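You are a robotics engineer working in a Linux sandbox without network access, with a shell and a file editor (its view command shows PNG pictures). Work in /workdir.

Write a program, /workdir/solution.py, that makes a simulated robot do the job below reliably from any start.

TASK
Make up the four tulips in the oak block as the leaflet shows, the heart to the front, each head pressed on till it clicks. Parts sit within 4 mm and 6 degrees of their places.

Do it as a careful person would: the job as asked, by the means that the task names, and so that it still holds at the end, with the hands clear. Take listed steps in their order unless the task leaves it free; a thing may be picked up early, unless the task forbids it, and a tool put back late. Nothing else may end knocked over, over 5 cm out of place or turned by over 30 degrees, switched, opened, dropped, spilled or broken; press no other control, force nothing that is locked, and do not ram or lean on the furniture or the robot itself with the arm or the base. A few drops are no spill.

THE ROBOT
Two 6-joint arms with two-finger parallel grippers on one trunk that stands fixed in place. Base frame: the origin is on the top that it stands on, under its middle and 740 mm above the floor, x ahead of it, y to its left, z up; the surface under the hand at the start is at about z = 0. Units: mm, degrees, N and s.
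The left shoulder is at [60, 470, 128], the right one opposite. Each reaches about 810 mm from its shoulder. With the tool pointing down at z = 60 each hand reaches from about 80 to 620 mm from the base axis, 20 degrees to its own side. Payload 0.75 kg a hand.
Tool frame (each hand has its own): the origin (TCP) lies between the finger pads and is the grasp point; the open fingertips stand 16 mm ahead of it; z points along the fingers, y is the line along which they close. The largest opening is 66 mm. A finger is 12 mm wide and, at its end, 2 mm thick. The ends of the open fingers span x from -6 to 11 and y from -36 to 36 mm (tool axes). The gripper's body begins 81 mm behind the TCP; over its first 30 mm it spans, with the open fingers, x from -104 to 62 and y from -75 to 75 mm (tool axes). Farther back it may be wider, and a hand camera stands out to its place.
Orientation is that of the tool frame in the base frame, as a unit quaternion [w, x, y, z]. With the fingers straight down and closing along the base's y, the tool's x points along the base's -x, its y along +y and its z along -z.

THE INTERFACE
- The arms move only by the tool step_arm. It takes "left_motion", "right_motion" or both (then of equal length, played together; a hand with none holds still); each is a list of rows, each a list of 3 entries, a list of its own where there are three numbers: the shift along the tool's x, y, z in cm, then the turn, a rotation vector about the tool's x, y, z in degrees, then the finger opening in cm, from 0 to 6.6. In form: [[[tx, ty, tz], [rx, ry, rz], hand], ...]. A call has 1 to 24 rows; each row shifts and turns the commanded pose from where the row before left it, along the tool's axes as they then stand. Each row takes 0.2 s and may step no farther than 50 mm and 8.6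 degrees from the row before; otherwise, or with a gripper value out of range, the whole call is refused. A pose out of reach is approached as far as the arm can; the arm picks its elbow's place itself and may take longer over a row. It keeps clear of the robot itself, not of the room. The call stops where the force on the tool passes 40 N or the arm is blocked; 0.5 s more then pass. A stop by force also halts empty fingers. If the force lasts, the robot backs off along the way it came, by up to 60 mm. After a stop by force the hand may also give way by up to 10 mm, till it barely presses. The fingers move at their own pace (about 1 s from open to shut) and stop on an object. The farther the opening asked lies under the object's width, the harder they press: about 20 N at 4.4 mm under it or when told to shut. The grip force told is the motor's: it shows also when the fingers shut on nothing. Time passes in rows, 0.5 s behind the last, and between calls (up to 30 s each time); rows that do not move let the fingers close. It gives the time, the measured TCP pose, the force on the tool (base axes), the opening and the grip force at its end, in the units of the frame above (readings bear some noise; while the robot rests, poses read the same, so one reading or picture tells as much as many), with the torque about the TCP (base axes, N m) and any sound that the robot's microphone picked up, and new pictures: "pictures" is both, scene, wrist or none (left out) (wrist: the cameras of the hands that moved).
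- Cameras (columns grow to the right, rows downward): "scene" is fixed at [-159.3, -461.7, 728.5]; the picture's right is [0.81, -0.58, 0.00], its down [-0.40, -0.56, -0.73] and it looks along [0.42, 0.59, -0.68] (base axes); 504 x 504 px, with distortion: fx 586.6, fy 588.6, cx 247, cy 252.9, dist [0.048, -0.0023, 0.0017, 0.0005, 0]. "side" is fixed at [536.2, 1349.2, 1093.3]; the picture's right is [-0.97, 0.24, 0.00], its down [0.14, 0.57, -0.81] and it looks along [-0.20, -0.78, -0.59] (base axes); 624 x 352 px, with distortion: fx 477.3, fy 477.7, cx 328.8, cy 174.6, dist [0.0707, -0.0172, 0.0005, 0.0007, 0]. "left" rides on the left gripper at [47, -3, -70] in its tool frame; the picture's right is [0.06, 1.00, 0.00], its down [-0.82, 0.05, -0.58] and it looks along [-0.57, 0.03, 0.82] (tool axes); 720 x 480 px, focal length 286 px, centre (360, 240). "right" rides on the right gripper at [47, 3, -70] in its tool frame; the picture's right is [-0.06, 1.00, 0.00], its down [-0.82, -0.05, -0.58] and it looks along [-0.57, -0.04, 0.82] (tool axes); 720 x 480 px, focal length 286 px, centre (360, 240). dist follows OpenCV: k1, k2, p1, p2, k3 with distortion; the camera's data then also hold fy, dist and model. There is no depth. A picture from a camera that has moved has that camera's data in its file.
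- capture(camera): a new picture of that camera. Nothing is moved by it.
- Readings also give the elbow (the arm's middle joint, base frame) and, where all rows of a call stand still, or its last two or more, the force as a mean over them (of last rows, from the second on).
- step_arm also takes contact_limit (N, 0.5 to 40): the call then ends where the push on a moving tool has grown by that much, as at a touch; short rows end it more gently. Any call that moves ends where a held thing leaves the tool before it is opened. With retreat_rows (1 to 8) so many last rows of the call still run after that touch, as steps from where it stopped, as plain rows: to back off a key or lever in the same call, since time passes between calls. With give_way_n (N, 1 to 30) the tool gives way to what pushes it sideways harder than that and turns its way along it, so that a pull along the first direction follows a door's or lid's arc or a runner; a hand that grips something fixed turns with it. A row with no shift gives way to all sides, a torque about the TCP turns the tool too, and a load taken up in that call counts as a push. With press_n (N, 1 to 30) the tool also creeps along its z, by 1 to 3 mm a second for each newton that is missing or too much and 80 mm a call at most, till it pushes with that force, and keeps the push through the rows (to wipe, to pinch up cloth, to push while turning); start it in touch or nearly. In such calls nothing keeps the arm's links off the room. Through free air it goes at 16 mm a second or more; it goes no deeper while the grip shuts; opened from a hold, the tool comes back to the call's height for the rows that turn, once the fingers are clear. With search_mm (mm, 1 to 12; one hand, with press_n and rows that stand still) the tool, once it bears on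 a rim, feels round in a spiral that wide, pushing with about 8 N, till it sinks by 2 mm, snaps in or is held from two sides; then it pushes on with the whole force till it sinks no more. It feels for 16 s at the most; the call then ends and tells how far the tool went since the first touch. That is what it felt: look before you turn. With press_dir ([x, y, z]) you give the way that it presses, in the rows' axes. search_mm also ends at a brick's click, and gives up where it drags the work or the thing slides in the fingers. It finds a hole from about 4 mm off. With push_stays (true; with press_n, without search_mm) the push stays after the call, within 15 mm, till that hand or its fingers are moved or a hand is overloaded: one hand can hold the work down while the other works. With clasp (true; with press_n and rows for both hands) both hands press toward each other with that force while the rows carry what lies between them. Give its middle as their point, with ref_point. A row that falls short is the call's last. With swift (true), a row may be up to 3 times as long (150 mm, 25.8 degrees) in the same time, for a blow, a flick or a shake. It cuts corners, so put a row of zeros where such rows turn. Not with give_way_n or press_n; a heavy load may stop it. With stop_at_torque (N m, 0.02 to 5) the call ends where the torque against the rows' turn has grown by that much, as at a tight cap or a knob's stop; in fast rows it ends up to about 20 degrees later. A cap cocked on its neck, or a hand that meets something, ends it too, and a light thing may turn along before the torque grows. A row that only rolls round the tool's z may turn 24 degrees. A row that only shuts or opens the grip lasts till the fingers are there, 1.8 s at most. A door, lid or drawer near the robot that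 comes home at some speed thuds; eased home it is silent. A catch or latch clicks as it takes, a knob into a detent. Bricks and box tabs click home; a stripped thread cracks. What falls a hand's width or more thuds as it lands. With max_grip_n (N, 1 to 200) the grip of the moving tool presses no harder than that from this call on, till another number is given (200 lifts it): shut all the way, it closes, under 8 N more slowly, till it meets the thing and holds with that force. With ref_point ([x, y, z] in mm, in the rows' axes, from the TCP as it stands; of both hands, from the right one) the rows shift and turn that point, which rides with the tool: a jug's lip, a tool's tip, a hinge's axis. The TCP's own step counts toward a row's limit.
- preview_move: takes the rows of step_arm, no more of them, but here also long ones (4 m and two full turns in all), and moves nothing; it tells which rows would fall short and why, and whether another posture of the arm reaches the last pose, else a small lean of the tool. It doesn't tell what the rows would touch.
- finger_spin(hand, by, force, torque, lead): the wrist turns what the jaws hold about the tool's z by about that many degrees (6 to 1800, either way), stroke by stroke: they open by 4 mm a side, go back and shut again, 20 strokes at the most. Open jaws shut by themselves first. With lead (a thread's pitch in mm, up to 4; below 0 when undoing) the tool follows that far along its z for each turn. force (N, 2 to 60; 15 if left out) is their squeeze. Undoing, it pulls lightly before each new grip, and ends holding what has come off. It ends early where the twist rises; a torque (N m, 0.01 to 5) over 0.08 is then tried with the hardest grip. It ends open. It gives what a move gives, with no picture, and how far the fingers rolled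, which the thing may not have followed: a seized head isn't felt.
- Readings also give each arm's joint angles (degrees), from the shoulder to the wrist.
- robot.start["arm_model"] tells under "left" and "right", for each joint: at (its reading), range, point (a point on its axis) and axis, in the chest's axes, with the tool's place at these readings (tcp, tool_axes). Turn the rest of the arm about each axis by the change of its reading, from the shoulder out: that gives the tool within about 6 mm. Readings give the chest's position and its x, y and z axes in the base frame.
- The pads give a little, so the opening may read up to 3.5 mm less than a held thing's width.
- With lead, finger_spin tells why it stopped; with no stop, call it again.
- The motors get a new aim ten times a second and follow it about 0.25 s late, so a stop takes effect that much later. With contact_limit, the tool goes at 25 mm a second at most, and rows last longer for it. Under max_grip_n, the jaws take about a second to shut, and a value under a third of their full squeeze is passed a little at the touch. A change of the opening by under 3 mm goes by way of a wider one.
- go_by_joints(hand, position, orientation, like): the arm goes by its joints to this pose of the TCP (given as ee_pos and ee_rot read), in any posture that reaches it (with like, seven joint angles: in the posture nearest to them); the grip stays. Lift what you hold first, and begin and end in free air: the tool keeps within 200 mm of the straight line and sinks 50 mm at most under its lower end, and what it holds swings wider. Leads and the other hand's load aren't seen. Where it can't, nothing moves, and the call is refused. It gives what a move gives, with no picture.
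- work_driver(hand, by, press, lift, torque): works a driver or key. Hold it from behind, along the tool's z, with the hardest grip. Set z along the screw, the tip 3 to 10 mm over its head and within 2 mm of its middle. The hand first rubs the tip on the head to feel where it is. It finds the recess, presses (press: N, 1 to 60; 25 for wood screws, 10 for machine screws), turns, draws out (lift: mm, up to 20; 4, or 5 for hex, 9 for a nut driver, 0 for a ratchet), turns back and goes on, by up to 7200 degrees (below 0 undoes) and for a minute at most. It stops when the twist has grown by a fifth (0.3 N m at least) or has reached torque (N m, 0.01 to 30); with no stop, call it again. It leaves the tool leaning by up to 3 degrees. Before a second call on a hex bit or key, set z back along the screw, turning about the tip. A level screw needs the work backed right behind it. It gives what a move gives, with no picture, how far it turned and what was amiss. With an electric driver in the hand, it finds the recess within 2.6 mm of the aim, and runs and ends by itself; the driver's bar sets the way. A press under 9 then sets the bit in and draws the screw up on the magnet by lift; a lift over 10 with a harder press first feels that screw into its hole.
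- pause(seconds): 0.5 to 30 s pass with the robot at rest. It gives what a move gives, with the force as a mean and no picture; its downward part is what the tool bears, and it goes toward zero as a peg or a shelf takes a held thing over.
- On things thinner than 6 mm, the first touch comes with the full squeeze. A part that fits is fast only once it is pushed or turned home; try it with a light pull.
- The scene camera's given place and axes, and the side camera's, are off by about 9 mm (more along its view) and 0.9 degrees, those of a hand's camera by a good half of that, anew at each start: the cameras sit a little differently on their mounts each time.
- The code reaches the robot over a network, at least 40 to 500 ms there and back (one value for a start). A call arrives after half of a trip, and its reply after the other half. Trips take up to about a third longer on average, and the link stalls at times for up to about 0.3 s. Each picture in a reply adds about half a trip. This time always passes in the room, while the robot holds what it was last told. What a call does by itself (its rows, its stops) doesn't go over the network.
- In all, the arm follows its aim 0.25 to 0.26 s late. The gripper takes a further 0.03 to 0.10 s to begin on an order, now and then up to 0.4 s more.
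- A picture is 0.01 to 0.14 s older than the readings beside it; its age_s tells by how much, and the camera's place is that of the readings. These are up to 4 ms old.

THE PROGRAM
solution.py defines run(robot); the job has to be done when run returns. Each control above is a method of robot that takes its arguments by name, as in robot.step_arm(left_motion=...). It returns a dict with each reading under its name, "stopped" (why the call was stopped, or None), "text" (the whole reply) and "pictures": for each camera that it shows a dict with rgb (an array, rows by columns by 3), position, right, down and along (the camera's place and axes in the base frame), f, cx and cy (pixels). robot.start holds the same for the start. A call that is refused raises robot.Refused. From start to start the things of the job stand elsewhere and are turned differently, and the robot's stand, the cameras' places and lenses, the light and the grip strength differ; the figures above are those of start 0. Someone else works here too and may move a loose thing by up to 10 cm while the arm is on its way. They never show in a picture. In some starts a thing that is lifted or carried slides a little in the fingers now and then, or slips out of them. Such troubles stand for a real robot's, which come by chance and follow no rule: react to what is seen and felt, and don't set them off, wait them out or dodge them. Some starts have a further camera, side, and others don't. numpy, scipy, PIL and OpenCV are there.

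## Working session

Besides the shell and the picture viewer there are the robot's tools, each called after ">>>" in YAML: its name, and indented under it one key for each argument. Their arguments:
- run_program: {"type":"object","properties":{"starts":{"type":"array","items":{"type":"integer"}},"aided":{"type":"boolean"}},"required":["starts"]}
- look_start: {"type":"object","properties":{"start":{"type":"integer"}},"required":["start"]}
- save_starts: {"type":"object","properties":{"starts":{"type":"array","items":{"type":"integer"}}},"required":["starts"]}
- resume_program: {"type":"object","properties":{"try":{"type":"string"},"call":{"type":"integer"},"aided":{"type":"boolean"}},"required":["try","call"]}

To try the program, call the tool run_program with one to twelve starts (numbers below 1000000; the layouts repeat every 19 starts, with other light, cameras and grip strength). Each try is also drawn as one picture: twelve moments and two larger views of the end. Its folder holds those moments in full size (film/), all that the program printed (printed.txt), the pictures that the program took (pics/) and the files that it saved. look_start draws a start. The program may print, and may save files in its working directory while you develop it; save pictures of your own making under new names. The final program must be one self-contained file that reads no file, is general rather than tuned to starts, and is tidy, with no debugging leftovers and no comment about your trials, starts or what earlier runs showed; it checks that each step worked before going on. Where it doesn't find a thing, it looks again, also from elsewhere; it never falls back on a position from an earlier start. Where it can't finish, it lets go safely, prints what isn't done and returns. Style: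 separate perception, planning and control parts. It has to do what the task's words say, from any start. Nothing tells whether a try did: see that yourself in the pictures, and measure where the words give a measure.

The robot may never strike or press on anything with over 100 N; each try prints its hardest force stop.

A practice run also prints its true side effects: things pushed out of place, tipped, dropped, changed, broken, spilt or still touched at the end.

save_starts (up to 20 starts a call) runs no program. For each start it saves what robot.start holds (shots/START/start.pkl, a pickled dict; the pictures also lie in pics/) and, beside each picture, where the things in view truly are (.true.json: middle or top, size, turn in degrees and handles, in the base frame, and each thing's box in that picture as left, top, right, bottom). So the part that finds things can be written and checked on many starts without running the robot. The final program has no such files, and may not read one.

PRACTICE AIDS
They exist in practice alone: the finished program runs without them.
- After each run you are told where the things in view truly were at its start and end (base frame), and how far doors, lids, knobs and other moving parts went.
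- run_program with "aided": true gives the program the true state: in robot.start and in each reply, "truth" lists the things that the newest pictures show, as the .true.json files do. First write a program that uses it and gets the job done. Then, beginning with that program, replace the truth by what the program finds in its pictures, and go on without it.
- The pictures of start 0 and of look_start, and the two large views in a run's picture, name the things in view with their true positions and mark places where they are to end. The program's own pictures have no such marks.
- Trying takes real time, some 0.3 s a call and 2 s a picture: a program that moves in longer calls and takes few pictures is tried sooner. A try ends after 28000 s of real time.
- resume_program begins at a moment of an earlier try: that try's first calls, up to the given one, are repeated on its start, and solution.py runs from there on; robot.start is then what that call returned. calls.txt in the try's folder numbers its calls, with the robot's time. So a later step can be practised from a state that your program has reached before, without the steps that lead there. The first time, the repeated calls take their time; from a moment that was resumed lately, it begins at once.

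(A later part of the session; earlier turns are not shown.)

```bash
cd /workdir; sed -n 271,510p w/s2_parts.py
```

```text
            if not 90 < size < 260 or sizes[1] > 0.07 * sizes[0] or any(
                    length(place(inverse(fit.pose), middle)[:2]) < 15 for fit in found.values()):
                continue
            piece, line = Stem(0.8 * size), frame(turn_onto(Z, direction), middle)
            back = frame(origin=-Z * piece.shoulder / 2)
            heights = np.arange(3.0, 50.0, 2.0)
            guesses = np.array([frame(line[:3, :3], view.on_level(view.project(middle), z)) @ back for z in heights])
            guess = guesses[(silhouettes.costs(guesses, piece.probes) - 0.3 * np.isin(heights, (3, 21))).argmin()]
            guess, _ = silhouettes.improve(guess, piece.probes, [1, 1, 0.01, 1, 1, 0.01], guess @ inverse(back))
            line = fit_part(views, piece, guess, [0.3, 0.3, 0.01, 0.4, 0.4, 0.01], pivot=guess @ inverse(back)).pose @ inverse(back)
            traces = [trace for trace in (trace_stem(other, line) for other in views) if trace]
            if not traces:
                continue
            first, last, (white_first, white_last) = (np.median(some, 0) for some in zip(*traces))
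            stem = min(stems, key=lambda stem: abs(stem.shoulder - (last - first)))
            if abs(stem.shoulder - (last - first)) < 8 and abs(white_first - white_last) > 12:
                pose = line @ frame(turn(X * (0 if white_last > white_first else 180)), Z * (first + last) / 2)
                pose = pose @ frame(origin=-Z * stem.shoulder / 2)
                fit = fit_part(views, stem, pose, [0.1, 0.1, 0.01, 0.3, 0.3, 2], (3, 2))
                if fit.support > 0.5:
                    found[stem] = fit
    return found


def rim_contrast(views, images, corners, poses, band):
    """For a polygon at each of these poses, how much higher the images are just inside its rim than outside."""
    points, directions = rim_of(corners, 28.0)
    inward = np.cross(unit(np.cross(corners[1] - corners[0], corners[2] - corners[1])), directions)
    inner, outer = (np.einsum("nij,kj->nki", poses[:, :3, :3], points + inward * side) + poses[:, None, :3, 3]
                    for side in (band, -band))
    total, count = 0.0, 1.0
    for view, image in zip(views, images):
        image = np.where(view.open, image, np.nan)
        contrast = view.pick(image, view.project(inner)) - view.pick(image, view.project(outer))
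        total, count = total + np.clip(np.nan_to_num(contrast), -1, 1), count + np.isfinite(contrast)
    return (total / count).mean(1)


def find_leaflet(views):
    """The pose of the leaflet's foot, or None."""
    sheet = rectangle(LEAFLET_HEIGHT / 2, LEAFLET_HALF) + X * LEAFLET_HEIGHT / 2
    sheet = place(frame(turn(Y * (LEAFLET_LEAN - 90.0))), sheet)
    images = [paleness(view.colour) for view in views]
    guess, spans = flat_frame(490, 80, 0), (12.0, 100.0, 220.0)
    for band in (12.0, 5.0, 2.0):
        steps = np.array([band / 4.5, band, band])
        grid = box_corners(*(np.arange(-span, span + 0.1, step) for span, step in zip(spans, steps)))
        poses = guess @ screws(np.pad(grid, ((0, 0), (2, 1))))
        scores = rim_contrast(views, images, sheet, poses, band)
        guess, spans = poses[scores.argmax()], steps * 1.6
    return guess if scores.max() > 0.04 else None


def find_board(views, feet):
    """The peg board's pose, from the feet of parts of which some stand on its pegs; or None."""
    poses, matches = [], []
    for (a, b), (c, d) in itertools.product(itertools.combinations(feet, 2), itertools.permutations(PEGS, 2)):
        yaw = wrap(bearing(b - a) - bearing(d - c))
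        if abs(length((b - a)[:2]) - length(d - c)) < 4 and abs(yaw) <= 90:
            pose = flat_frame(0, 0, yaw)
            pose[:3, 3] = (a + b) / 2 - place(pose, (c + d) / 2)
            pose[2, 3] = np.clip(np.median(feet[:, 2]) - BOARD_TOP, -3, 3)
            gaps = length((place(pose, PEGS)[:, None] - feet)[..., :2]).min(0)
            poses.append(pose)
            matches.append(np.clip(1.0 - gaps / 8.0, 0, 1).sum())
    if not poses:
        return None
    images = [3.0 * np.log(view.colour[..., 0] + 20.0) for view in views]
    scores = rim_contrast(views, images, rectangle(*BOARD_HALF, BOARD_TOP), np.array(poses), 5.0)
    return poses[(scores + 0.15 * np.array(matches)).argmax()]


# =============================================================================================
# Perception: a part in the hand, and the place that it is to go on
# =============================================================================================

def triangulate(views, pixels):
    """The point that the pictures show at these pixels. Their cameras are then made to agree on it."""
    across = [np.eye(3) - np.outer(ray, ray) for ray in (view.rays(pixel) for view, pixel in zip(views, pixels))]
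    point = np.linalg.solve(sum(across), sum(some @ view.eye for some, view in zip(across, views)))
    point = point - across[0] @ (point - views[0].eye)
    for view, pixel in zip(views[1:], pixels[1:]):
        view.align(point, pixel)
    return point


def hole_pixel(view, guess):
    """The middle of the hole that shows near a point of the block's top, or None."""
    steps = np.arange(-16.0, 16.1, 0.2)
    pixels = view.project(guess + box_corners(steps, steps, [0.0]).reshape(len(steps), len(steps), 3))
    colours = view.sample(view.colour, pixels)
    hidden = cv2.dilate((is_green(colours) | ~view.pick(view.open, pixels)).astype(np.uint8), np.ones((7, 7), np.uint8)) > 0
    wood = cv2.medianBlur(colours.astype(np.uint8), 81)
    shades = np.log((colours + 15.0) / (wood + 15.0)) * ~hidden[..., None]
    dark = np.clip(-shades[..., :2].mean(-1), 0, 0.4)
    spots = (cv2.GaussianBlur(dark, (0, 0), 11) - cv2.GaussianBlur(dark, (0, 0), 32))[22:-22, 22:-22]
    if spots.max() < 0.025:
        return None
    # Light may fall on the hole's wall, so its extent is that of all that differs from the wood.
    offsets = np.dstack(np.indices(dark.shape)) - 22 - np.unravel_index(spots.argmax(), spots.shape)
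    differs = np.where(hidden, 0.4, np.clip(np.abs(shades).max(-1) / spots.max() * 1.2, 0, 1)).astype(np.float32)
    disc = np.clip(4.6 - length(np.dstack(np.meshgrid(steps, steps))), 0, 0.6).astype(np.float32)
    scores = cv2.filter2D(differs, -1, disc) * (length(offsets) < 13)
    pixel = pixels.reshape(-1, 2)[scores.argmax()]
    return pixel if view.shows(view.on_level(pixel, guess[2]) + lathe((0, 3.0))).all() else None


def holes_agree(views, holes):
    """Whether most of these holes that lie in the pictures are seen at their places."""
    sights = [(view, hole, hole_pixel(view, hole)) for view in views for hole in holes if view.shows(hole + lathe((0, 8.0))).all()]
    gaps = [99.0 if pixel is None else length(view.on_level(pixel, hole[2]) - hole) for view, hole, pixel in sights]
    note("holes", np.array(gaps))
    return 2 * sum(gap < 5.5 for gap in gaps) > len(gaps) - (not gaps)


def find_hole(views, guess):
    """A frame at the mouth of a hole, with z up; None unless all pictures show it."""
    pixels = [hole_pixel(view, guess[:3, 3]) for view in views]
    if any(pixel is None for pixel in pixels):
        return None
    return frame(origin=triangulate(views, pixels))


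def green_end(view, pose, reach):
    """The pixel where a stem ends that lies below this frame's origin, along its z; or None."""
    stations = np.arange(-reach - 4.0, reach + 4.0, 0.1)
    points = place(pose, stations[:, None] * Z)
    sideways = unit(np.cross(pose[:3, 2], pose[:3, 3] - view.eye))
    colours = sum(view.sample(view.colour, view.project(points + sideways * k)) for k in (-0.8, 0.0, 0.8)) / 3
    green = np.clip(greenness(colours) / 0.06, 0, 1)
    best = np.argmax(np.cumsum(green - 0.5)[40:-25]) + 40
    if green[best - 40:best].mean() < 0.7 or green[best:best + 25].mean() > 0.4 or not view.shows(points[best - 20:best + 20]).all():
        return None
    # Seen from above, the foot of the pin hides the middle of the stem's end.
    elevation = math.radians(90.0 - angle_between(pose[:3, 2], view.eye - points[best]))
    return view.project(points[best] + pose[:3, 2] * PIN_RADIUS * math.tan(elevation))


def find_shoulder(views, stem):
    """A frame on the line of a standing stem's upper part, about where its pin begins; or None."""
    piece = Stem(50.0)
    pose = stem.pose @ frame(origin=Z * (stem.size - piece.size))
    pivot = pose @ frame(origin=Z * (piece.shoulder - 12.0))
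    pose, _ = Silhouettes(views).improve(pose, piece.probes[:-1], [0.7, 0.7, 0.01, 3.5, 3.5, 0.01], pivot)
    fit = fit_sides(views, pose, 5.0, piece.shoulder - 4.0, [1, 1, 0.01, 2, 2, 0.01])
    return fit.pose @ frame(origin=Z * piece.shoulder) if fit.support > 0.35 else None


def find_stem_top(views, stem):
    """A frame at the tip of a standing stem's pin, with z along the stem; or None."""
    shoulder = find_shoulder(views, stem)
    pixels = [None if shoulder is None else green_end(view, shoulder, 6.0) for view in views]
    if any(pixel is None for pixel in pixels):
        return None
    return frame(shoulder[:3, :3], triangulate(views, pixels)) @ frame(origin=Z * PIN_LENGTH)


def stem_excess(view, stem):
    """How much higher a stem stands in its hole than it should; None if its end isn't seen."""
    shoulder = find_shoulder([view], stem)
    pixel = None if shoulder is None else green_end(view, shoulder @ frame(origin=Z * 12), 19.0)
    if pixel is None:
        return None
    heights = np.arange(-12.0, 36.0, 0.2)
    return heights[length(view.project(place(shoulder, heights[:, None] * Z)) - pixel).argmin()]


def fit_sides(views, pose, low, high, spread, reaches=(6, 3, 2)):
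    """Fits the two sides of a stem between two heights."""

    def observe(pose, reach):
        marks, sought = [], 0
        for view in views:
            sideways = unit(np.cross(Z, place(inverse(pose), view.eye)))
            spine = along(Z * low, Z * high, 1.5)
            points = np.vstack([spine + sideways * STEM_RADIUS, spine - sideways * STEM_RADIUS])
            outward = unit(view.project(place(pose, points)) - view.project(place(pose, points * Z)))
            normals = line_normals(view, pose, points, Z)
            normals *= np.sign((normals * outward).sum(1))[:, None]
            seen = view.shows(place(pose, points))
            sought += seen.sum()
            if seen.any():
                marks.append(find_edges(view, pose, points[seen], normals[seen], reach, green_edge))
        return marks, sought

    return fit_pose(pose, observe, spread, reaches, pose @ frame(origin=Z * (low + high) / 2))


def find_held(views, part, guess, pads, play):
    """Fits a part that sits between the pads, which are at the origin of that frame (tool axes).

    play tells how far it may be from the guess: 1 after a grasp, less where it was seen a moment ago.
    """
    spread = np.array([1.5, 6.0, 8.0 if isinstance(part, Leaf) else 1.5, 3.0, 1.0, 3.0]) * play
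    if part.colour == "green":
        guess, _ = Silhouettes(views).improve(guess, part.probes, spread, pads)
    return fit_part(views, part, guess, np.maximum(spread, 1.0), (12, 6, 3, 2), pads)


def find_again(view, part):
    """Fits a part to one close picture, which tells little about how far off it is."""
    middle = place(part.pose, part.probes[0, :3])
    pivot = frame(turn_onto(Z, middle - view.eye), middle)
    guess = part.pose
    if part.colour == "green":
        guess, _ = Silhouettes([view]).improve(guess, part.probes, [0.3, 0.3, 1, 3, 3, 0.01], pivot)
    return fit_part([view], part, guess, [0.2, 0.2, 1, 3, 3, 0.05], (8, 4, 2), pivot)


def fit_closely(views, part, pose, spread):
    """Fits a part to close pictures, whose cameras are then made to agree on its place."""
    fit = fit_part(views, part, pose, spread, (8, 5))
    for _ in range(2):
        middle = fit.pose @ frame(origin=part.probes[:, :3].mean(0))
        for view in views:
            alone = fit_part([view], part, fit.pose, [0.01, 0.01, 0.01, 1, 1, 1], (4, 2), middle).pose
            view.align(middle[:3, 3], view.project(place(alone, part.probes[:, :3].mean(0))))
        fit = fit_part(views, part, fit.pose, spread, (4, 2, 2), middle)
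    return fit


def find_threaded_leaf(views, hole, highest):
    """Fits the leaf that is on the stem in this hole, at whatever height and heading; or None."""
    leaf, silhouettes = Leaf(0), Silhouettes(views)
    grid = box_corners(np.arange(0.0, highest, 4.0), range(0, 360, 8), [0.0])
    guesses = np.array([hole @ flat_frame(0, 0, yaw, height) @ frame(turn(Y * 3)) for height, yaw, _ in grid])
    costs = silhouettes.costs(guesses, leaf.probes[6:]) + 0.3 * (grid[:, 0] > 0)
    tips = guesses[:, :3, 3] + 30 * guesses[:, :3, 0]
    fits = []
    for guess in guesses[spread_out(tips, costs, 16.0, 3, 4.0)]:
        guess, _ = silhouettes.improve(guess, leaf.probes, [1.5, 1.5, 6, 1.5, 1.5, 1])
        fits.append(fit_part(views, leaf, guess, [2, 2, 8, 2, 2, 1.5], (8, 5, 3)))
    fit = fits and fit_closely(views, leaf, max(fits, key=lambda fit: fit.support).pose, [2, 2, 8, 2, 2, 1.5])
    return fit if fit and fit.support > 0.4 else None
```

```bash
cd /workdir; sed -n 1,290p w/s3_planning.py
```

```text
# =============================================================================================
# Planning: clearances, postures and paths
# =============================================================================================

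class HandShape:
    """The hand at one opening: its solids' face planes, and points all over them."""

    def __init__(self, opening):
        solids = hand_solids(opening)
        # The body keeps a little more distance than the fingers.
        margins = [0.0] * 4 + [4.0] * len(BODY_SOLIDS)
        planes = [np.unique(ConvexHull(solid).equations.round(4), axis=0) - (0, 0, 0, margin)
                  for solid, margin in zip(solids, margins)]
        self.planes = np.vstack(planes)
        self.firsts = np.cumsum([0] + [len(p) for p in planes[:-1]])
        points = np.vstack([along(a, b, 30.0) for solid in solids for a, b in itertools.combinations(solid, 2)])
        inner = points[np.unique(np.round(points / 16), axis=0, return_index=True)[1]]
        points = np.vstack(solids + [inner])
        self.balls = balls(points, np.where(points[:, 2] < -60, 4.0, 0.0))

    def distances(self, points):
        """No more than the distances of points in the tool frame from the hand."""
        return np.maximum.reduceat(points @ self.planes[:, :3].T + self.planes[:, 3], self.firsts, 1).min(1)


@functools.cache
def hand_shape(opening):
    return HandShape(opening)


def link_balls(model, joints):
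    _, (shoulder, _, elbow, wrist, _, _), _ = model.chain(joints)
    return np.vstack([balls(np.linspace(shoulder, elbow, 7)[2:], 48.0), balls(np.linspace(elbow, wrist, 9), 40.0)])


def arm_balls(model, joints, opening, load=NO_BALLS):
    """Balls all over an arm, with the margin that the other arm keeps."""
    hand = place_balls(model.tool(joints), np.vstack([hand_shape(round(opening)).balls, load]))
    return np.vstack([link_balls(model, joints), hand]) + (0, 0, 0, 10.0)


class Scene:
    """What the arms must keep clear of: boxes and groups of balls, by name."""

    def __init__(self):
        self.boxes, self.balls = {}, {}
        self.balls["trunk"] = np.vstack([balls(along((0, 0, 20), (0, 0, 70), 25), 68.0),
                                         balls(along((0, 0, 100), (0, 0, 700), 30), 40.0)])
        self.put_box("table", frame(origin=(300, 0, -50)), (1000, 1000, 50))
        for side in (1, -1):
            self.put_box(f"base {side}", frame(origin=(40, 470 * side, 0)), (105, 100, 70))

    def put_box(self, name, pose, half, rim=False):
        self.boxes[name] = pose, np.array(half, float)
        if rim:
            corners = rectangle(*half)
            self.balls[name] = balls(place(pose, np.vstack([corners, rim_of(corners, 10.0)[0]])), 0.0)

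    def put_block(self, pose):
        self.put_box("block", pose, (*BLOCK_HALF, BLOCK_TOP), rim=True)

    def put_part(self, part, pose):
        self.balls[part.name] = place_balls(pose, part.bulk)

    def drop(self, name):
        self.boxes.pop(name, None)
        self.balls.pop(name, None)

    def obstacles(self, ignore=(), extra=NO_BALLS):
        boxes = [box for name, box in self.boxes.items() if name not in ignore]
        groups = [group for name, group in self.balls.items() if name not in ignore]
        return Obstacles(boxes, np.vstack(groups + [extra]))


class Obstacles:
    def __init__(self, boxes, some_balls):
        self.balls = some_balls
        into = np.array([inverse(pose)[:3] for pose, _ in boxes]).reshape(-1, 4)
        self.axes, self.origins = into[:, :3].T, into[:, 3]
        self.halves = np.array([half for _, half in boxes]).ravel()

    def from_boxes(self, some):
        beyond = (np.abs(some[:, :3] @ self.axes + self.origins) - self.halves).reshape(len(some), -1, 3)
        outside = np.maximum(beyond, 0.0)
        distances = np.sqrt(np.einsum("ijk,ijk->ij", outside, outside)) + np.minimum(beyond.max(-1), 0.0)
        return distances.min(1, initial=1e3) - some[:, 3]

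    def from_balls(self, some):
        a, b = some[:, :3], self.balls[:, :3]
        squares = (a * a).sum(1)[:, None] + (b * b).sum(1) - 2 * a @ b.T
        return (np.sqrt(np.maximum(squares, 0.0)) - self.balls[:, 3]).min(1, initial=1e3) - some[:, 3]

    def gaps(self, some):
        """How far each of these balls is from the nearest obstacle."""
        return np.minimum(self.from_boxes(some), self.from_balls(some))


class Space:
    """The room that one arm has, with its hand at one opening and with what it carries."""

    LEVERS = np.radians([650.0, 650.0, 500.0, 230.0, 260.0, 130.0])

    def __init__(self, model, obstacles, opening, load=NO_BALLS):
        self.model, self.obstacles, self.load = model, obstacles, load
        self.hand = hand_shape(round(opening))

    def clearance(self, joints):
        tool, obstacles = self.model.tool(joints), self.obstacles
        hand = (self.hand.distances(place(inverse(tool), obstacles.balls[:, :3])) - obstacles.balls[:, 3]).min()
        links, load = link_balls(self.model, joints), place_balls(tool, self.load)
        least = min(hand, obstacles.from_boxes(place_balls(tool, self.hand.balls)).min(),
                    obstacles.gaps(np.vstack([links, load])).min())
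        return min(least, Obstacles([], links[:9]).from_balls(load).min(initial=1e3))

    def room(self, poses, needed=-1e3):
        """The least clearance along these tool poses, or the first that is less than needed."""
        path, least = [self.model.reach(pose) for pose in poses], 1e3
        if any(joints is None for joints in path):
            return -1e3
        for joints in path:
            least = min(least, self.clearance(joints))
            if least < needed:
                break
        return least

    def sweep(self, a, b, margin):
        """Steps along the straight joint path, short ones near things; None unless it keeps margin(joints)."""
        span = max(np.abs(b - a) @ self.LEVERS, 1e-6)
        steps, share, clearance = [], 0.0, self.clearance(a)
        while share < 1.0:
            share = min(1.0, share + np.clip(2.0 * clearance, 10.0, 110.0) / span)
            steps.append(a + (b - a) * share)
            clearance = self.clearance(steps[-1])
            if clearance < margin(steps[-1]):
                return None
        return steps

    def escape(self, joints):
        """A joint path by which the hand gains room, in small steps, until it has enough or can get no more."""
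        path, steps = [joints], 7.0 * unit(np.delete(box_corners(*[(-1, 0, 1)] * 3), 13, 0))
        while (room := self.clearance(path[-1])) < 20.0:
            tool = self.model.tool(path[-1])
            near = [self.model.reach(shifted(tool, step), self.model.SPARE) for step in steps]
            best = max((other for other in near if other is not None and np.abs(other - path[-1]).max() < 8),
                       key=self.clearance, default=path[-1])
            if self.clearance(best) < room + 1.5:
                break
            path.append(best)
        return path

    def route(self, start, goal):
        """A free joint path that ends in ever shorter steps."""
        first, last = self.escape(start), self.escape(goal)
        path = first + self.link(first[-1], last[-1]) + last[-2::-1]
        return path[1:-1] + [goal + (path[-2] - goal) * share for share in (0.4, 0.1, 0.0)]

    def link(self, start, goal):
        """Free steps from one posture to another, straight if they can be, else by way of random postures."""
        ends = [(joints, min(0.8 * room, room - 1.5)) for joints in (start, goal) for room in [self.clearance(joints)]]

        def margin(joints):
            """Near its ends the path may come as close to things as the ends do."""
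            return min(8.0 + 120.0 * growth, *(room + growth * (np.abs(joints - end) @ self.LEVERS) for end, room in ends))

        random, growth = np.random.default_rng(0), 0.1
        trees = [[start]], [[goal]]
        way = [start, goal] if self.sweep(start, goal, margin) else None
        for attempt in range(900):
            if way:
                break
            growth = 0.1 * 0.995 ** attempt
            share = random.choice([0.0, 0.5, 1.0, random.uniform()])
            lifted = self.model.reach(shifted(self.model.tool(start + (goal - start) * share),
                                              random.normal((-15, 0, 50), 25 + attempt / 7)))
            if lifted is None:
                continue
            via = np.clip(lifted + random.normal(0, attempt / 35, 6), self.model.LOW, self.model.HIGH)
            if self.clearance(via) < margin(via) + 5:
                continue
            joined = []
            for tree in trees:
                nearest = sorted(tree, key=lambda branch: np.abs(branch[-1] - via) @ self.LEVERS)[:2] + tree[:1]
                branch = next((branch for branch in nearest if self.sweep(branch[-1], via, margin)), None)
                if branch:
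                    tree.append(branch + [via])
                    joined.append(branch)
            if len(joined) == 2:
                way = joined[0] + [via] + joined[1][::-1]
        if not way:
            raise NoPath(f"the {self.model.side} arm has no free path")
        return [step for a, b in zip(way, way[1:]) for step in self.sweep(a, b, lambda _: -1e3)]

    def retreat(self, tool):
        """How far the hand can be drawn straight back."""
        return max(itertools.takewhile(lambda distance: self.room([backed(tool, distance)]) > 1.0, (36.0, 48.0, 60.0)),
                   default=RETREAT)


def aim_camera(model, target, azimuth, pitch, distance, raised=12.0):
    """The tool pose from which the camera sees the target at this distance, raised over the fingers' direction."""
    axes = hand_axes(azimuth, pitch)
    sight = turn(-Y * raised) @ Z
    return frame(axes, target - axes @ (model.mount[:3, 3] + sight * distance))


def most_varied(features, count):
    """The numbers of as many rows as asked for that differ as much as they can."""
    chosen = [int(length(features - features.mean(0)).argmax())] if len(features) else []
    while len(chosen) < min(count, len(features)):
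        chosen.append(int(length(features[:, None] - features[chosen]).min(1).argmax()))
    return chosen


def easy_views(space, target, pitches, distances, raised=12.0):
    """Tool poses for pictures of a place that are free and don't twist the wrist far, with their joints."""
    poses = [aim_camera(space.model, target, *way, raised) for way in itertools.product(range(-180, 180, 20), pitches, distances)]
    reached = [(pose, space.model.reach(pose)) for pose in poses]
    return [(pose, joints) for pose, joints in reached if joints is not None and abs(joints[5]) < 125
            and abs(joints[3]) < 75 and joints[4] > 25 and space.clearance(joints) > 18]


def varied_views(space, target, count):
    """Tool poses for pictures of a place, in postures that differ as much as they can."""
    ways = easy_views(space, target, (-30, -15, 0, 15, 30, 45, 55), (200, 260))
    chosen = most_varied(np.array([joints * (1, 1, 1, 1, 1, 0.4) for _, joints in ways]).reshape(-1, 6), count)
    return [ways[k][0] for k in sorted(chosen, key=lambda k: -ways[k][1][5])]


def overhead_views(space, target, count):
    """Tool poses for wide pictures of a place from as high above it as can be, with the hand turned differently."""
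    ways = easy_views(space, target, (-15, 0, 15, 30), (270, 310, 350))
    eyes = np.array([(pose @ space.model.mount)[:3, 3] - target for pose, _ in ways]).reshape(-1, 3)
    sides = np.array([pose[:3, 1] for pose, _ in ways]).reshape(-1, 3)
    return [ways[k][0] for k in spread_out(sides, 0.4 * length(eyes[:, :2]) - eyes[:, 2], 0.6, count, 0.0)]


def survey_views(space, target, distance, count, azimuth=None):
    """Tool poses for pictures of a place from different sides; with azimuth, the hand heads roughly that way."""
    for farther in (0, 50, 110):
        ways = easy_views(space, target, (-40, -30, -15, 0, 15), [distance + farther], 16.0)
        ways = [way for way in ways if azimuth is None or abs(wrap(bearing(-way[0][:3, 0]) - azimuth)) < 42]
        if len(ways) >= 3 * count:
            break
    chosen = most_varied(np.array([(pose @ space.model.mount)[:3, 3] for pose, _ in ways]).reshape(-1, 3), count)
    return [ways[k][0] for k in sorted(chosen, key=lambda k: ways[k][1][5])]


def close_views(space, target, pitches, seen, row, count):
    """Tool poses for close pictures of a thing on the block, from sides where nothing in seen hides it."""
    ways = []
    for pose, _ in easy_views(space, target, pitches, (150, 185)):
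        eye = (pose @ space.model.mount)[:3, 3]
        own_side = backed(pose, ArmModel.HAND)[1, 3] * space.model.mirror < 40
        if own_side and abs(unit((eye - target) * (1, 1, 0)) @ row) < 0.95 and seen.gaps(balls(along(target, eye, 6.0)[3:], 5.0)).min() > 0:
            ways.append((pose, unit(eye - target) * (1.0, 1.0, 0.7)))
    return [ways[k][0] for k in most_varied(np.array([sight for _, sight in ways]).reshape(-1, 3), count)]


def sight_is_free(eye, point, obstacles, hand, tool):
    """Whether nothing but the last few millimetres round a point lies between it and a camera."""
    sight = along(point + unit(eye - point) * 9.0, eye, 4.0)
    return min(obstacles.gaps(balls(sight, 0.0)).min() - 2.0, hand.distances(place(inverse(tool), sight)).min() - 3.0) > 0


def watching_poses(space, seat, holder, tool, opening, seen, row):
    """Yields the poses, the best first, from which one hand's camera can watch the other work at a seat.

    The view should cross that of the holder's own camera, whose hand is at this tool pose. No things
    in seen may hide the seat, and the view must not run along the row of stems.
    """
    point = seat.pose[:3, 3]
    own = bearing(point - (tool @ holder.mount)[:3, 3])
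    options = []
    for azimuth, steeper, distance, raised in itertools.product(range(-180, 180, 8), (-8, 0, 10, 20), (150, 180, 215, 255), (12, 28)):
        crossing = abs(wrap(azimuth - own))
        if 35 < crossing < 145 and abs(heading(azimuth) @ row) < 0.955:
            pose = aim_camera(space.model, point, azimuth, 90 - seat.elevation - steeper - raised, distance, raised)
            joints = space.model.reach(pose)
            if joints is not None:
                cost = abs(crossing - 98) / 25 + abs(steeper - 2) / 10 + distance / 40 + max(0.0, abs(joints[3]) - 90) / 30
                options.append((cost, pose, joints))
    hand, eyes = hand_shape(round(opening)), []
    for _, pose, joints in sorted(options, key=lambda option: option[0]):
        eye = (pose @ space.model.mount)[:3, 3]
        if (all(angle_between(eye - point, other - point) > 12 for other in eyes)
                and sight_is_free(eye, point, seen, hand, tool) and space.clearance(joints) > 12):
            eyes.append(eye)
            yield pose
```

```bash
cd /workdir; sed -n 291,570p w/s3_planning.py
```

```text
# A way to hold a part: the pads meet its axis at a height, so deep in the hand's z. The fingers are
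# pitched from its axis and head along spin; cost tells how little it suits the job.
Grasp = namedtuple("Grasp", "height pitch spin depth cost")


def hand_on(grasp):
    """The tool's pose in the part's frame."""
    return frame(hand_axes(grasp.spin, grasp.pitch), Z * grasp.height) @ frame(origin=(-PAD_MIDDLE, 0.0, -grasp.depth))


def grasps_for(part, spin_wanted=0.0):
    spins = range(-180, 180, 10)
    if isinstance(part, Stem):
        return [Grasp(h, p, s, d, abs(h - 34) / 12 + abs(p - 56) / 6 + abs(d - 8) / 5)
                for h, p, s, d in itertools.product(range(20, 39, 2), (52, 56, 61), spins, (8, 11, 13))]
    if isinstance(part, Head):
        return [Grasp(h, p, s, d, abs(h - 29) / 5 + abs(p - 42) / 12 + abs(d - 2) / 5)
                for h, p, s, d in itertools.product((26, 29, 32), (15, 25, 35, 42, 50, 60), spins, (2, 6))]
    return [Grasp(h, p, s, d, abs(h - 9) / 4 + abs(p - 58) / 14 + abs(d - 9) / 4 + abs(wrap(s - spin_wanted)) / 120)
            for h, p, s, d in itertools.product((7, 9, 11), (20, 30, 38, 45, 51, 58, 66, 80), spins, (9, 12))]


def backed(tool, distance):
    return tool @ frame(origin=-Z * distance)


def best_grasp(space, part, grasps, to_beat, later_cost):
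    """The score and the grasp with the most room and the least cost, now and later; None unless it beats a score."""
    options = []
    for grasp in grasps:
        tool = part.pose @ hand_on(grasp)
        joints = space.model.reach(tool) if tool[2, 2] < -0.45 and abs(tool[2, 1]) < 0.5 else None
        if joints is not None:
            options.append((grasp.cost + 3 * abs(tool[2, 1]) + max(0.0, abs(joints[3]) - 70) / 40 + max(0.0, 52 - joints[2]) / 7, grasp, tool))
    best = None
    for cost, grasp, tool in sorted(options, key=lambda option: option[0]):
        needed = max(-1.0, to_beat + cost)
        if needed >= 4.0:
            break
        poses = [backed(tool, distance) for distance in (0, 8, 16, 26, 38, 50)] + [shifted(tool, Z * z) for z in (22, 45)]
        room = min(4.0, space.room(poses, needed))
        if room > needed:
            score = room - 2.0 * max(0.0, 1.0 - room) - cost - later_cost(grasp)
            if score > to_beat:
                to_beat, best = score, (score, grasp)
    return best


# A place for a part: the frame of the hole's mouth or the pin's tip, how far below it the part's foot must
# get and should get, the heading that the part should have (or None), and from how high up to watch it.
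Seat = namedtuple("Seat", "pose least most heading elevation")
# A way onto a seat: the tool's pose with the part's foot at the seat, and how much deeper it has room to go.
Way = namedtuple("Way", "cost tool depth")
HOVER, RETREAT = 14.0, 24.0


def seat_for(part, block, number):
    """The seat of a stem, a leaf or a head at one hole of the block."""
    hole, rise = frame(origin=place(block, HOLES[number])), STEM_LENGTHS[number] - HOLE_DEPTH
    if isinstance(part, Stem):
        return Seat(hole, 11.0, HOLE_DEPTH - 4.0, None, 38.0)
    if isinstance(part, Leaf):
        return Seat(shifted(hole, Z * rise), 18.0, rise - 2.0, bearing(block[:3, 0]) + LEAF_DIRECTIONS[number], 8.0)
    return Seat(shifted(hole, Z * rise), SOCKET_HEIGHT + 2.0, SOCKET_HEIGHT + 2.0, None, 5.0)


def final_pose(part, seat):
    depth = HOLE_DEPTH if isinstance(part, Stem) else PIN_LENGTH if isinstance(part, Head) else seat.pose[2, 3] - BLOCK_TOP
    return seat.pose @ flat_frame(0.0, 0.0, seat.heading or 0.0, -depth)


def ways_onto(space, seat, held, spacing=6):
    """Yields the ways in which the hand can put what it holds on a seat, let go and draw back."""

    def room(tool, depth, distances=(0.0, RETREAT)):
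        return space.room([backed(shifted(tool, -Z * depth), distance) for distance in distances], 1.0)

    for spin in range(-180, 180, spacing):
        tool = flat_frame(*seat.pose[:2, 3], spin, seat.pose[2, 3]) @ inverse(held)
        above = space.room([shifted(tool, Z * gap) for gap in (0.0, HOVER, 2 * HOVER)], 1.0)
        if above > 1.0 and room(tool, seat.least) > 1.0:
            depths = np.linspace(seat.least, seat.most, int((seat.most - seat.least) / (1.5 * spacing)) + 2)[1:]
            depth = max(itertools.takewhile(lambda depth: room(tool, depth) > 1.5, depths), default=seat.least)
            joints = space.model.reach(tool)
            cost = (min((seat.most - depth) / 8, 6.0) + 6.0 - min(above, room(tool, (seat.least + depth) / 2), 6.0)
                    + (room(tool, depth, (40.0, 60.0)) < 1.0) * 2.0
                    + max(0.0, abs(joints[3]) - 80) / 30 + max(0.0, 60 - joints[2]) / 4 + max(0.0, 32 - joints[4]) / 8)
            yield Way(cost + (0.0 if seat.heading is None else abs(wrap(spin - seat.heading)) / 50), tool, depth)


def collar_hand(foot, azimuth, pitch):
    """The tool pose that holds the collar of a leaf on its stem."""
    return shifted(hand_on(Grasp(9.5, pitch, azimuth, 12.0, 0.0)), foot)


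def best_swing(space, foot, angle):
    """The cost, the pitch and the two azimuths of the best swing that turns a leaf by an angle, or part of it."""
    options, azimuths = [], np.arange(-88.0, 272.0, 4.0)
    for pitch in (48.0, 54.0, 60.0, 65.0):
        free = [space.room([backed(collar_hand(foot, azimuth, pitch), distance) for distance in (0.0, RETREAT)], 2.0) > 2.0
                for azimuth in azimuths]
        for is_free, run in itertools.groupby(zip(free, azimuths), key=lambda pair: pair[0]):
            run = [azimuth for _, azimuth in run]
            if is_free and len(run) > 2:
                span, middle = run[-1] - run[0], (run[0] + run[-1]) / 2
                half = angle / math.ceil(abs(angle) / span) / 2
                options.append((abs(angle) / span + 20.0 / span, pitch, middle - half, middle + half))
    return min(options, default=None)


class Planner:
    """Plans how parts get to their seats, with the other arm out of the way. whim() is added to the costs."""

    def __init__(self, models, scene, block, whim=lambda: 0.0):
        self.models, self.scene, self.block, self.whim = models, scene, block, whim

    def space(self, model, opening, ignore=(), extra=NO_BALLS):
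        return Space(model, self.scene.obstacles(ignore, extra), opening)

    def pick(self, parts, seat=None, lift=0.0):
        """The best arm, part and grasp, of those with which a part can be put on the seat; lift raises the grasps."""
        options = []
        for model, part in itertools.product(self.models, parts):
            at_seat = self.space(model, part.width + 10.0, [part.name])

            @functools.cache
            def seat_cost(height, pitch, depth):
                held = inverse(hand_on(Grasp(height, pitch, 0.0, depth, 0.0)))
                return min((way.cost / 3 for way in ways_onto(at_seat, seat._replace(heading=None), held, 12)), default=1e4)

            grasps = [grasp._replace(height=grasp.height + lift, cost=grasp.cost + self.whim())
                      for grasp in grasps_for(part, -(seat and seat.heading or 0.0))]
            far = length(model.shoulder - part.last_seen) / 150
            best = best_grasp(self.space(model, part.width + 14.0), part, grasps, max((option[0] + far for option in options), default=-1e3),
                              lambda grasp: seat_cost(grasp.height, grasp.pitch, grasp.depth) if seat else 0.0)
            if best:
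                options.append((best[0] - far, model, part, best[1]))
        if not options:
            raise Trouble(f"there is no room to grasp the {parts[0].name}")
        note("grasp", [(option[0], option[1].side, option[2].name, list(option[3])) for option in options[-1:]])
        return options[-1][1:]

    def fitting(self, model, part, held, seat):
        """The best way onto a seat that the other hand can watch, and some poses to watch it from."""
        watcher, seen = next(other for other in self.models if other is not model), self.scene.obstacles(["block"])
        for way in sorted(ways_onto(self.space(model, part.width + 10.0), seat, held), key=lambda way: way.cost + self.whim())[:12]:
            high, low = shifted(way.tool, Z * 2 * HOVER), shifted(way.tool, -Z * way.depth)
            swept = [arm_balls(model, model.reach(pose, model.SPARE), part.width + 10.0, place_balls(held, part.bulk))
                     for pose in (high, way.tool, between(way.tool, low, 0.5), low)]
            watches = watching_poses(self.space(watcher, WIDE_OPEN, extra=np.vstack(swept)), seat, model,
                                     shifted(way.tool, Z * HOVER / 2), part.width, seen, self.block[:3, 0])
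            watches = list(itertools.islice(watches, 3))
            if watches:
                return way, watches
        raise Trouble(f"there is no room to fit the {part.name}")

    def swings(self, leaf, foot, angle):
        """For each arm that can turn a threaded leaf: the cost, the arm, the pitch and the two azimuths."""
        options = [(best_swing(self.space(model, leaf.width + 11.0, [leaf.name]), foot, angle), model) for model in self.models]
        if not any(best for best, _ in options):
            raise Trouble(f"there is no room to turn the {leaf.name}")
        return [(best[0] + self.whim(), model, *best[1:]) for best, model in options if best]


def rehearse(models, scene, block, stems, leaves, heads):
    """For how many of the parts there would be no plan, with the block at this pose."""
    planner, done = Planner(models, copy.deepcopy(scene), block), []
    planner.scene.put_block(block)
    for number, parts in [(k, [stems[k]]) for k in STEM_ORDER] + [(k, leaves) for k in LEAF_ORDER] + [(k, [heads[k]]) for k in HEAD_ORDER]:
        parts = [part for part in parts if part.pose is not None and part not in done]
        try:
            if parts:
                seat = seat_for(parts[0], block, number)
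                model, part, grasp = planner.pick(parts, seat)
                planner.scene.drop(part.name)
                planner.fitting(model, part, inverse(hand_on(grasp)), seat)
                planner.scene.put_part(part, final_pose(part, seat))
                if isinstance(part, Leaf):
                    planner.swings(part, final_pose(part, seat)[:3, 3], 10.0)
        except Trouble as trouble:
            note("rehearsal", block[:2, 3], len(done), str(trouble))
            break
        done.append(part if parts else None)
    return 3 * len(HOLES) - len(done)


# The block is turned between the shut fingers of both hands. A hold tells at which end (+1 or -1 along
# the block) the left hand is, and which hand, if any, is rolled by half a turn.
Hold = namedtuple("Hold", "left_end rolled")
BLOCK_PLACE = np.array([352.0, 5.0])


def end_hand(block, hold, side, pitch, gap=0.0):
    """The tool pose at which the back of a finger bears on the top edge of one end of the block."""
    end = hold.left_end if side == "left" else -hold.left_end
    axes = hand_axes(bearing(block[:3, 0] * hold.left_end) - 90.0, pitch, 180.0 if hold.rolled == side else 0.0)
    return frame(axes, place(block, (end * (BLOCK_HALF[0] + 9.0 + gap), 0.0, BLOCK_TOP))) @ frame(origin=(-PAD_MIDDLE, 0.0, 2.0))


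class BlockPlanner:
    """Searches a grid of the block's poses for a way to bring it, heart to the front, where both arms can work."""

    STEPS = np.array([12.0, 12.0, 7.5])
    HOLDS = [Hold(end, rolled) for end in (1, -1) for rolled in (None, "left", "right")]

    def __init__(self, spaces, obstacles, block):
        self.spaces, self.obstacles, self.block = spaces, obstacles, block
        # Places at which not all parts could be fitted.
        self.shunned = []
        rim = np.vstack([rectangle(*BLOCK_HALF), rim_of(rectangle(*BLOCK_HALF), 10.0)[0]])
        self.rim = balls(np.vstack([rim + Z * 5, rim + Z * 30]), 0.0)
        self.first = 0, 0, round(wrap(bearing(block[:3, 0]) - HEART_TO_FRONT) / self.STEPS[2]) % 48
        self.gap, self.pitches = functools.cache(self.gap), functools.cache(self.pitches)
        self.least = min(6.0, self.gap(self.first) - 1.0)

    def pose(self, cell):
        return flat_frame(*(np.r_[self.block[:2, 3], HEART_TO_FRONT] + cell * self.STEPS))

    def gap(self, cell):
        return self.obstacles.gaps(place_balls(self.pose(cell), self.rim)).min()

    def pitches(self, cell, hold):
        """The least pitches at which the hands have room at the ends of the block, or None."""
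        block, found = self.pose(cell), []
        if block[1, 0] * hold.left_end < -0.3:
            return None
        for space in self.spaces:
            tools = ((pitch, *(end_hand(block, hold, space.model.side, pitch, gap) for gap in (0.0, 8.0)))
                     for pitch in (0, 10, 20, 30, -12, -24, 40))
            found.append(next((pitch for pitch, on, off in tools if space.room([backed(off, 32), off, on], 2.0) > 2.0), None))
            if found[-1] is None:
                return None
        return found

    def unfitness(self, cell):
        """How ill a cell suits the rest of the job."""
        spot = self.pose(cell)[:2, 3]
        shunned = sum(max(0.0, 1.0 - length(spot - other) / 28.0) * 140.0 for other in self.shunned)
        return length((spot - BLOCK_PLACE) * (0.7, 1.0)) + 2.0 * max(0.0, 16.0 - self.gap(cell)) + shunned

    def search(self):
        """The cells and holds from the block's pose to the best place that it can be brought to."""
        x, y = np.rint((BLOCK_PLACE - self.block[:2, 3]) / self.STEPS[:2]).astype(int)
        places = sorted(((x + i, y + j, 0) for i in range(-12, 10) for j in range(-6, 14)), key=self.unfitness)
        goal = next((cell for cell in places if self.gap(cell) > self.least and any(self.pitches(cell, hold) for hold in self.HOLDS)), places[0])

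        def still_to_go(cell):
            return 1.6 * (12.0 * (abs(cell[0] - goal[0]) + abs(cell[1] - goal[1])) + 15.0 * min(cell[2], 48 - cell[2]))

        queue, done = [(0.0, 0.0, k, ((self.first, hold),)) for k, hold in enumerate(self.HOLDS)], {}
        numbers = itertools.count(len(queue))
        while queue and len(done) < 4000:
            _, cost, _, way = heapq.heappop(queue)
            cell, hold = way[-1]
            if way[-1] in done or self.gap(cell) < self.least or not self.pitches(cell, hold):
                continue
            done[way[-1]] = way
            if cell == goal:
                break
            cost += max(0.0, 20.0 - self.gap(cell)) + max(map(abs, self.pitches(cell, hold))) / 5
            moves = [((cell[0] + i, cell[1] + j, (cell[2] + k) % 48), hold, length(np.multiply((i, j, k), (12, 12, 15))))
                     for i, j, k in itertools.product((-1, 0, 1), repeat=3)]
            for next_cell, next_hold, price in moves + [(cell, other, 120.0) for other in self.HOLDS]:
                if (next_cell, next_hold) not in done:
                    heapq.heappush(queue, (cost + price + still_to_go(next_cell), cost + price, next(numbers), way + ((next_cell, next_hold),)))
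        ways = [way for (cell, _), way in done.items() if cell[2] == 0]
        if not ways:
            raise Trouble("there is no room to turn the block")
        return min(ways, key=lambda way: self.unfitness(way[-1][0]) + len(way) / 100)

    def first_stroke(self, way):
        """The first hold of a way, and the block's poses and the hands' pitches while it lasts."""
        hold = way[0][1]
        cells = [cell for cell, _ in itertools.takewhile(lambda step: step[1] == hold, way)]
        return hold, [(self.pose(cell), self.pitches(cell, hold)) for cell in cells]
```

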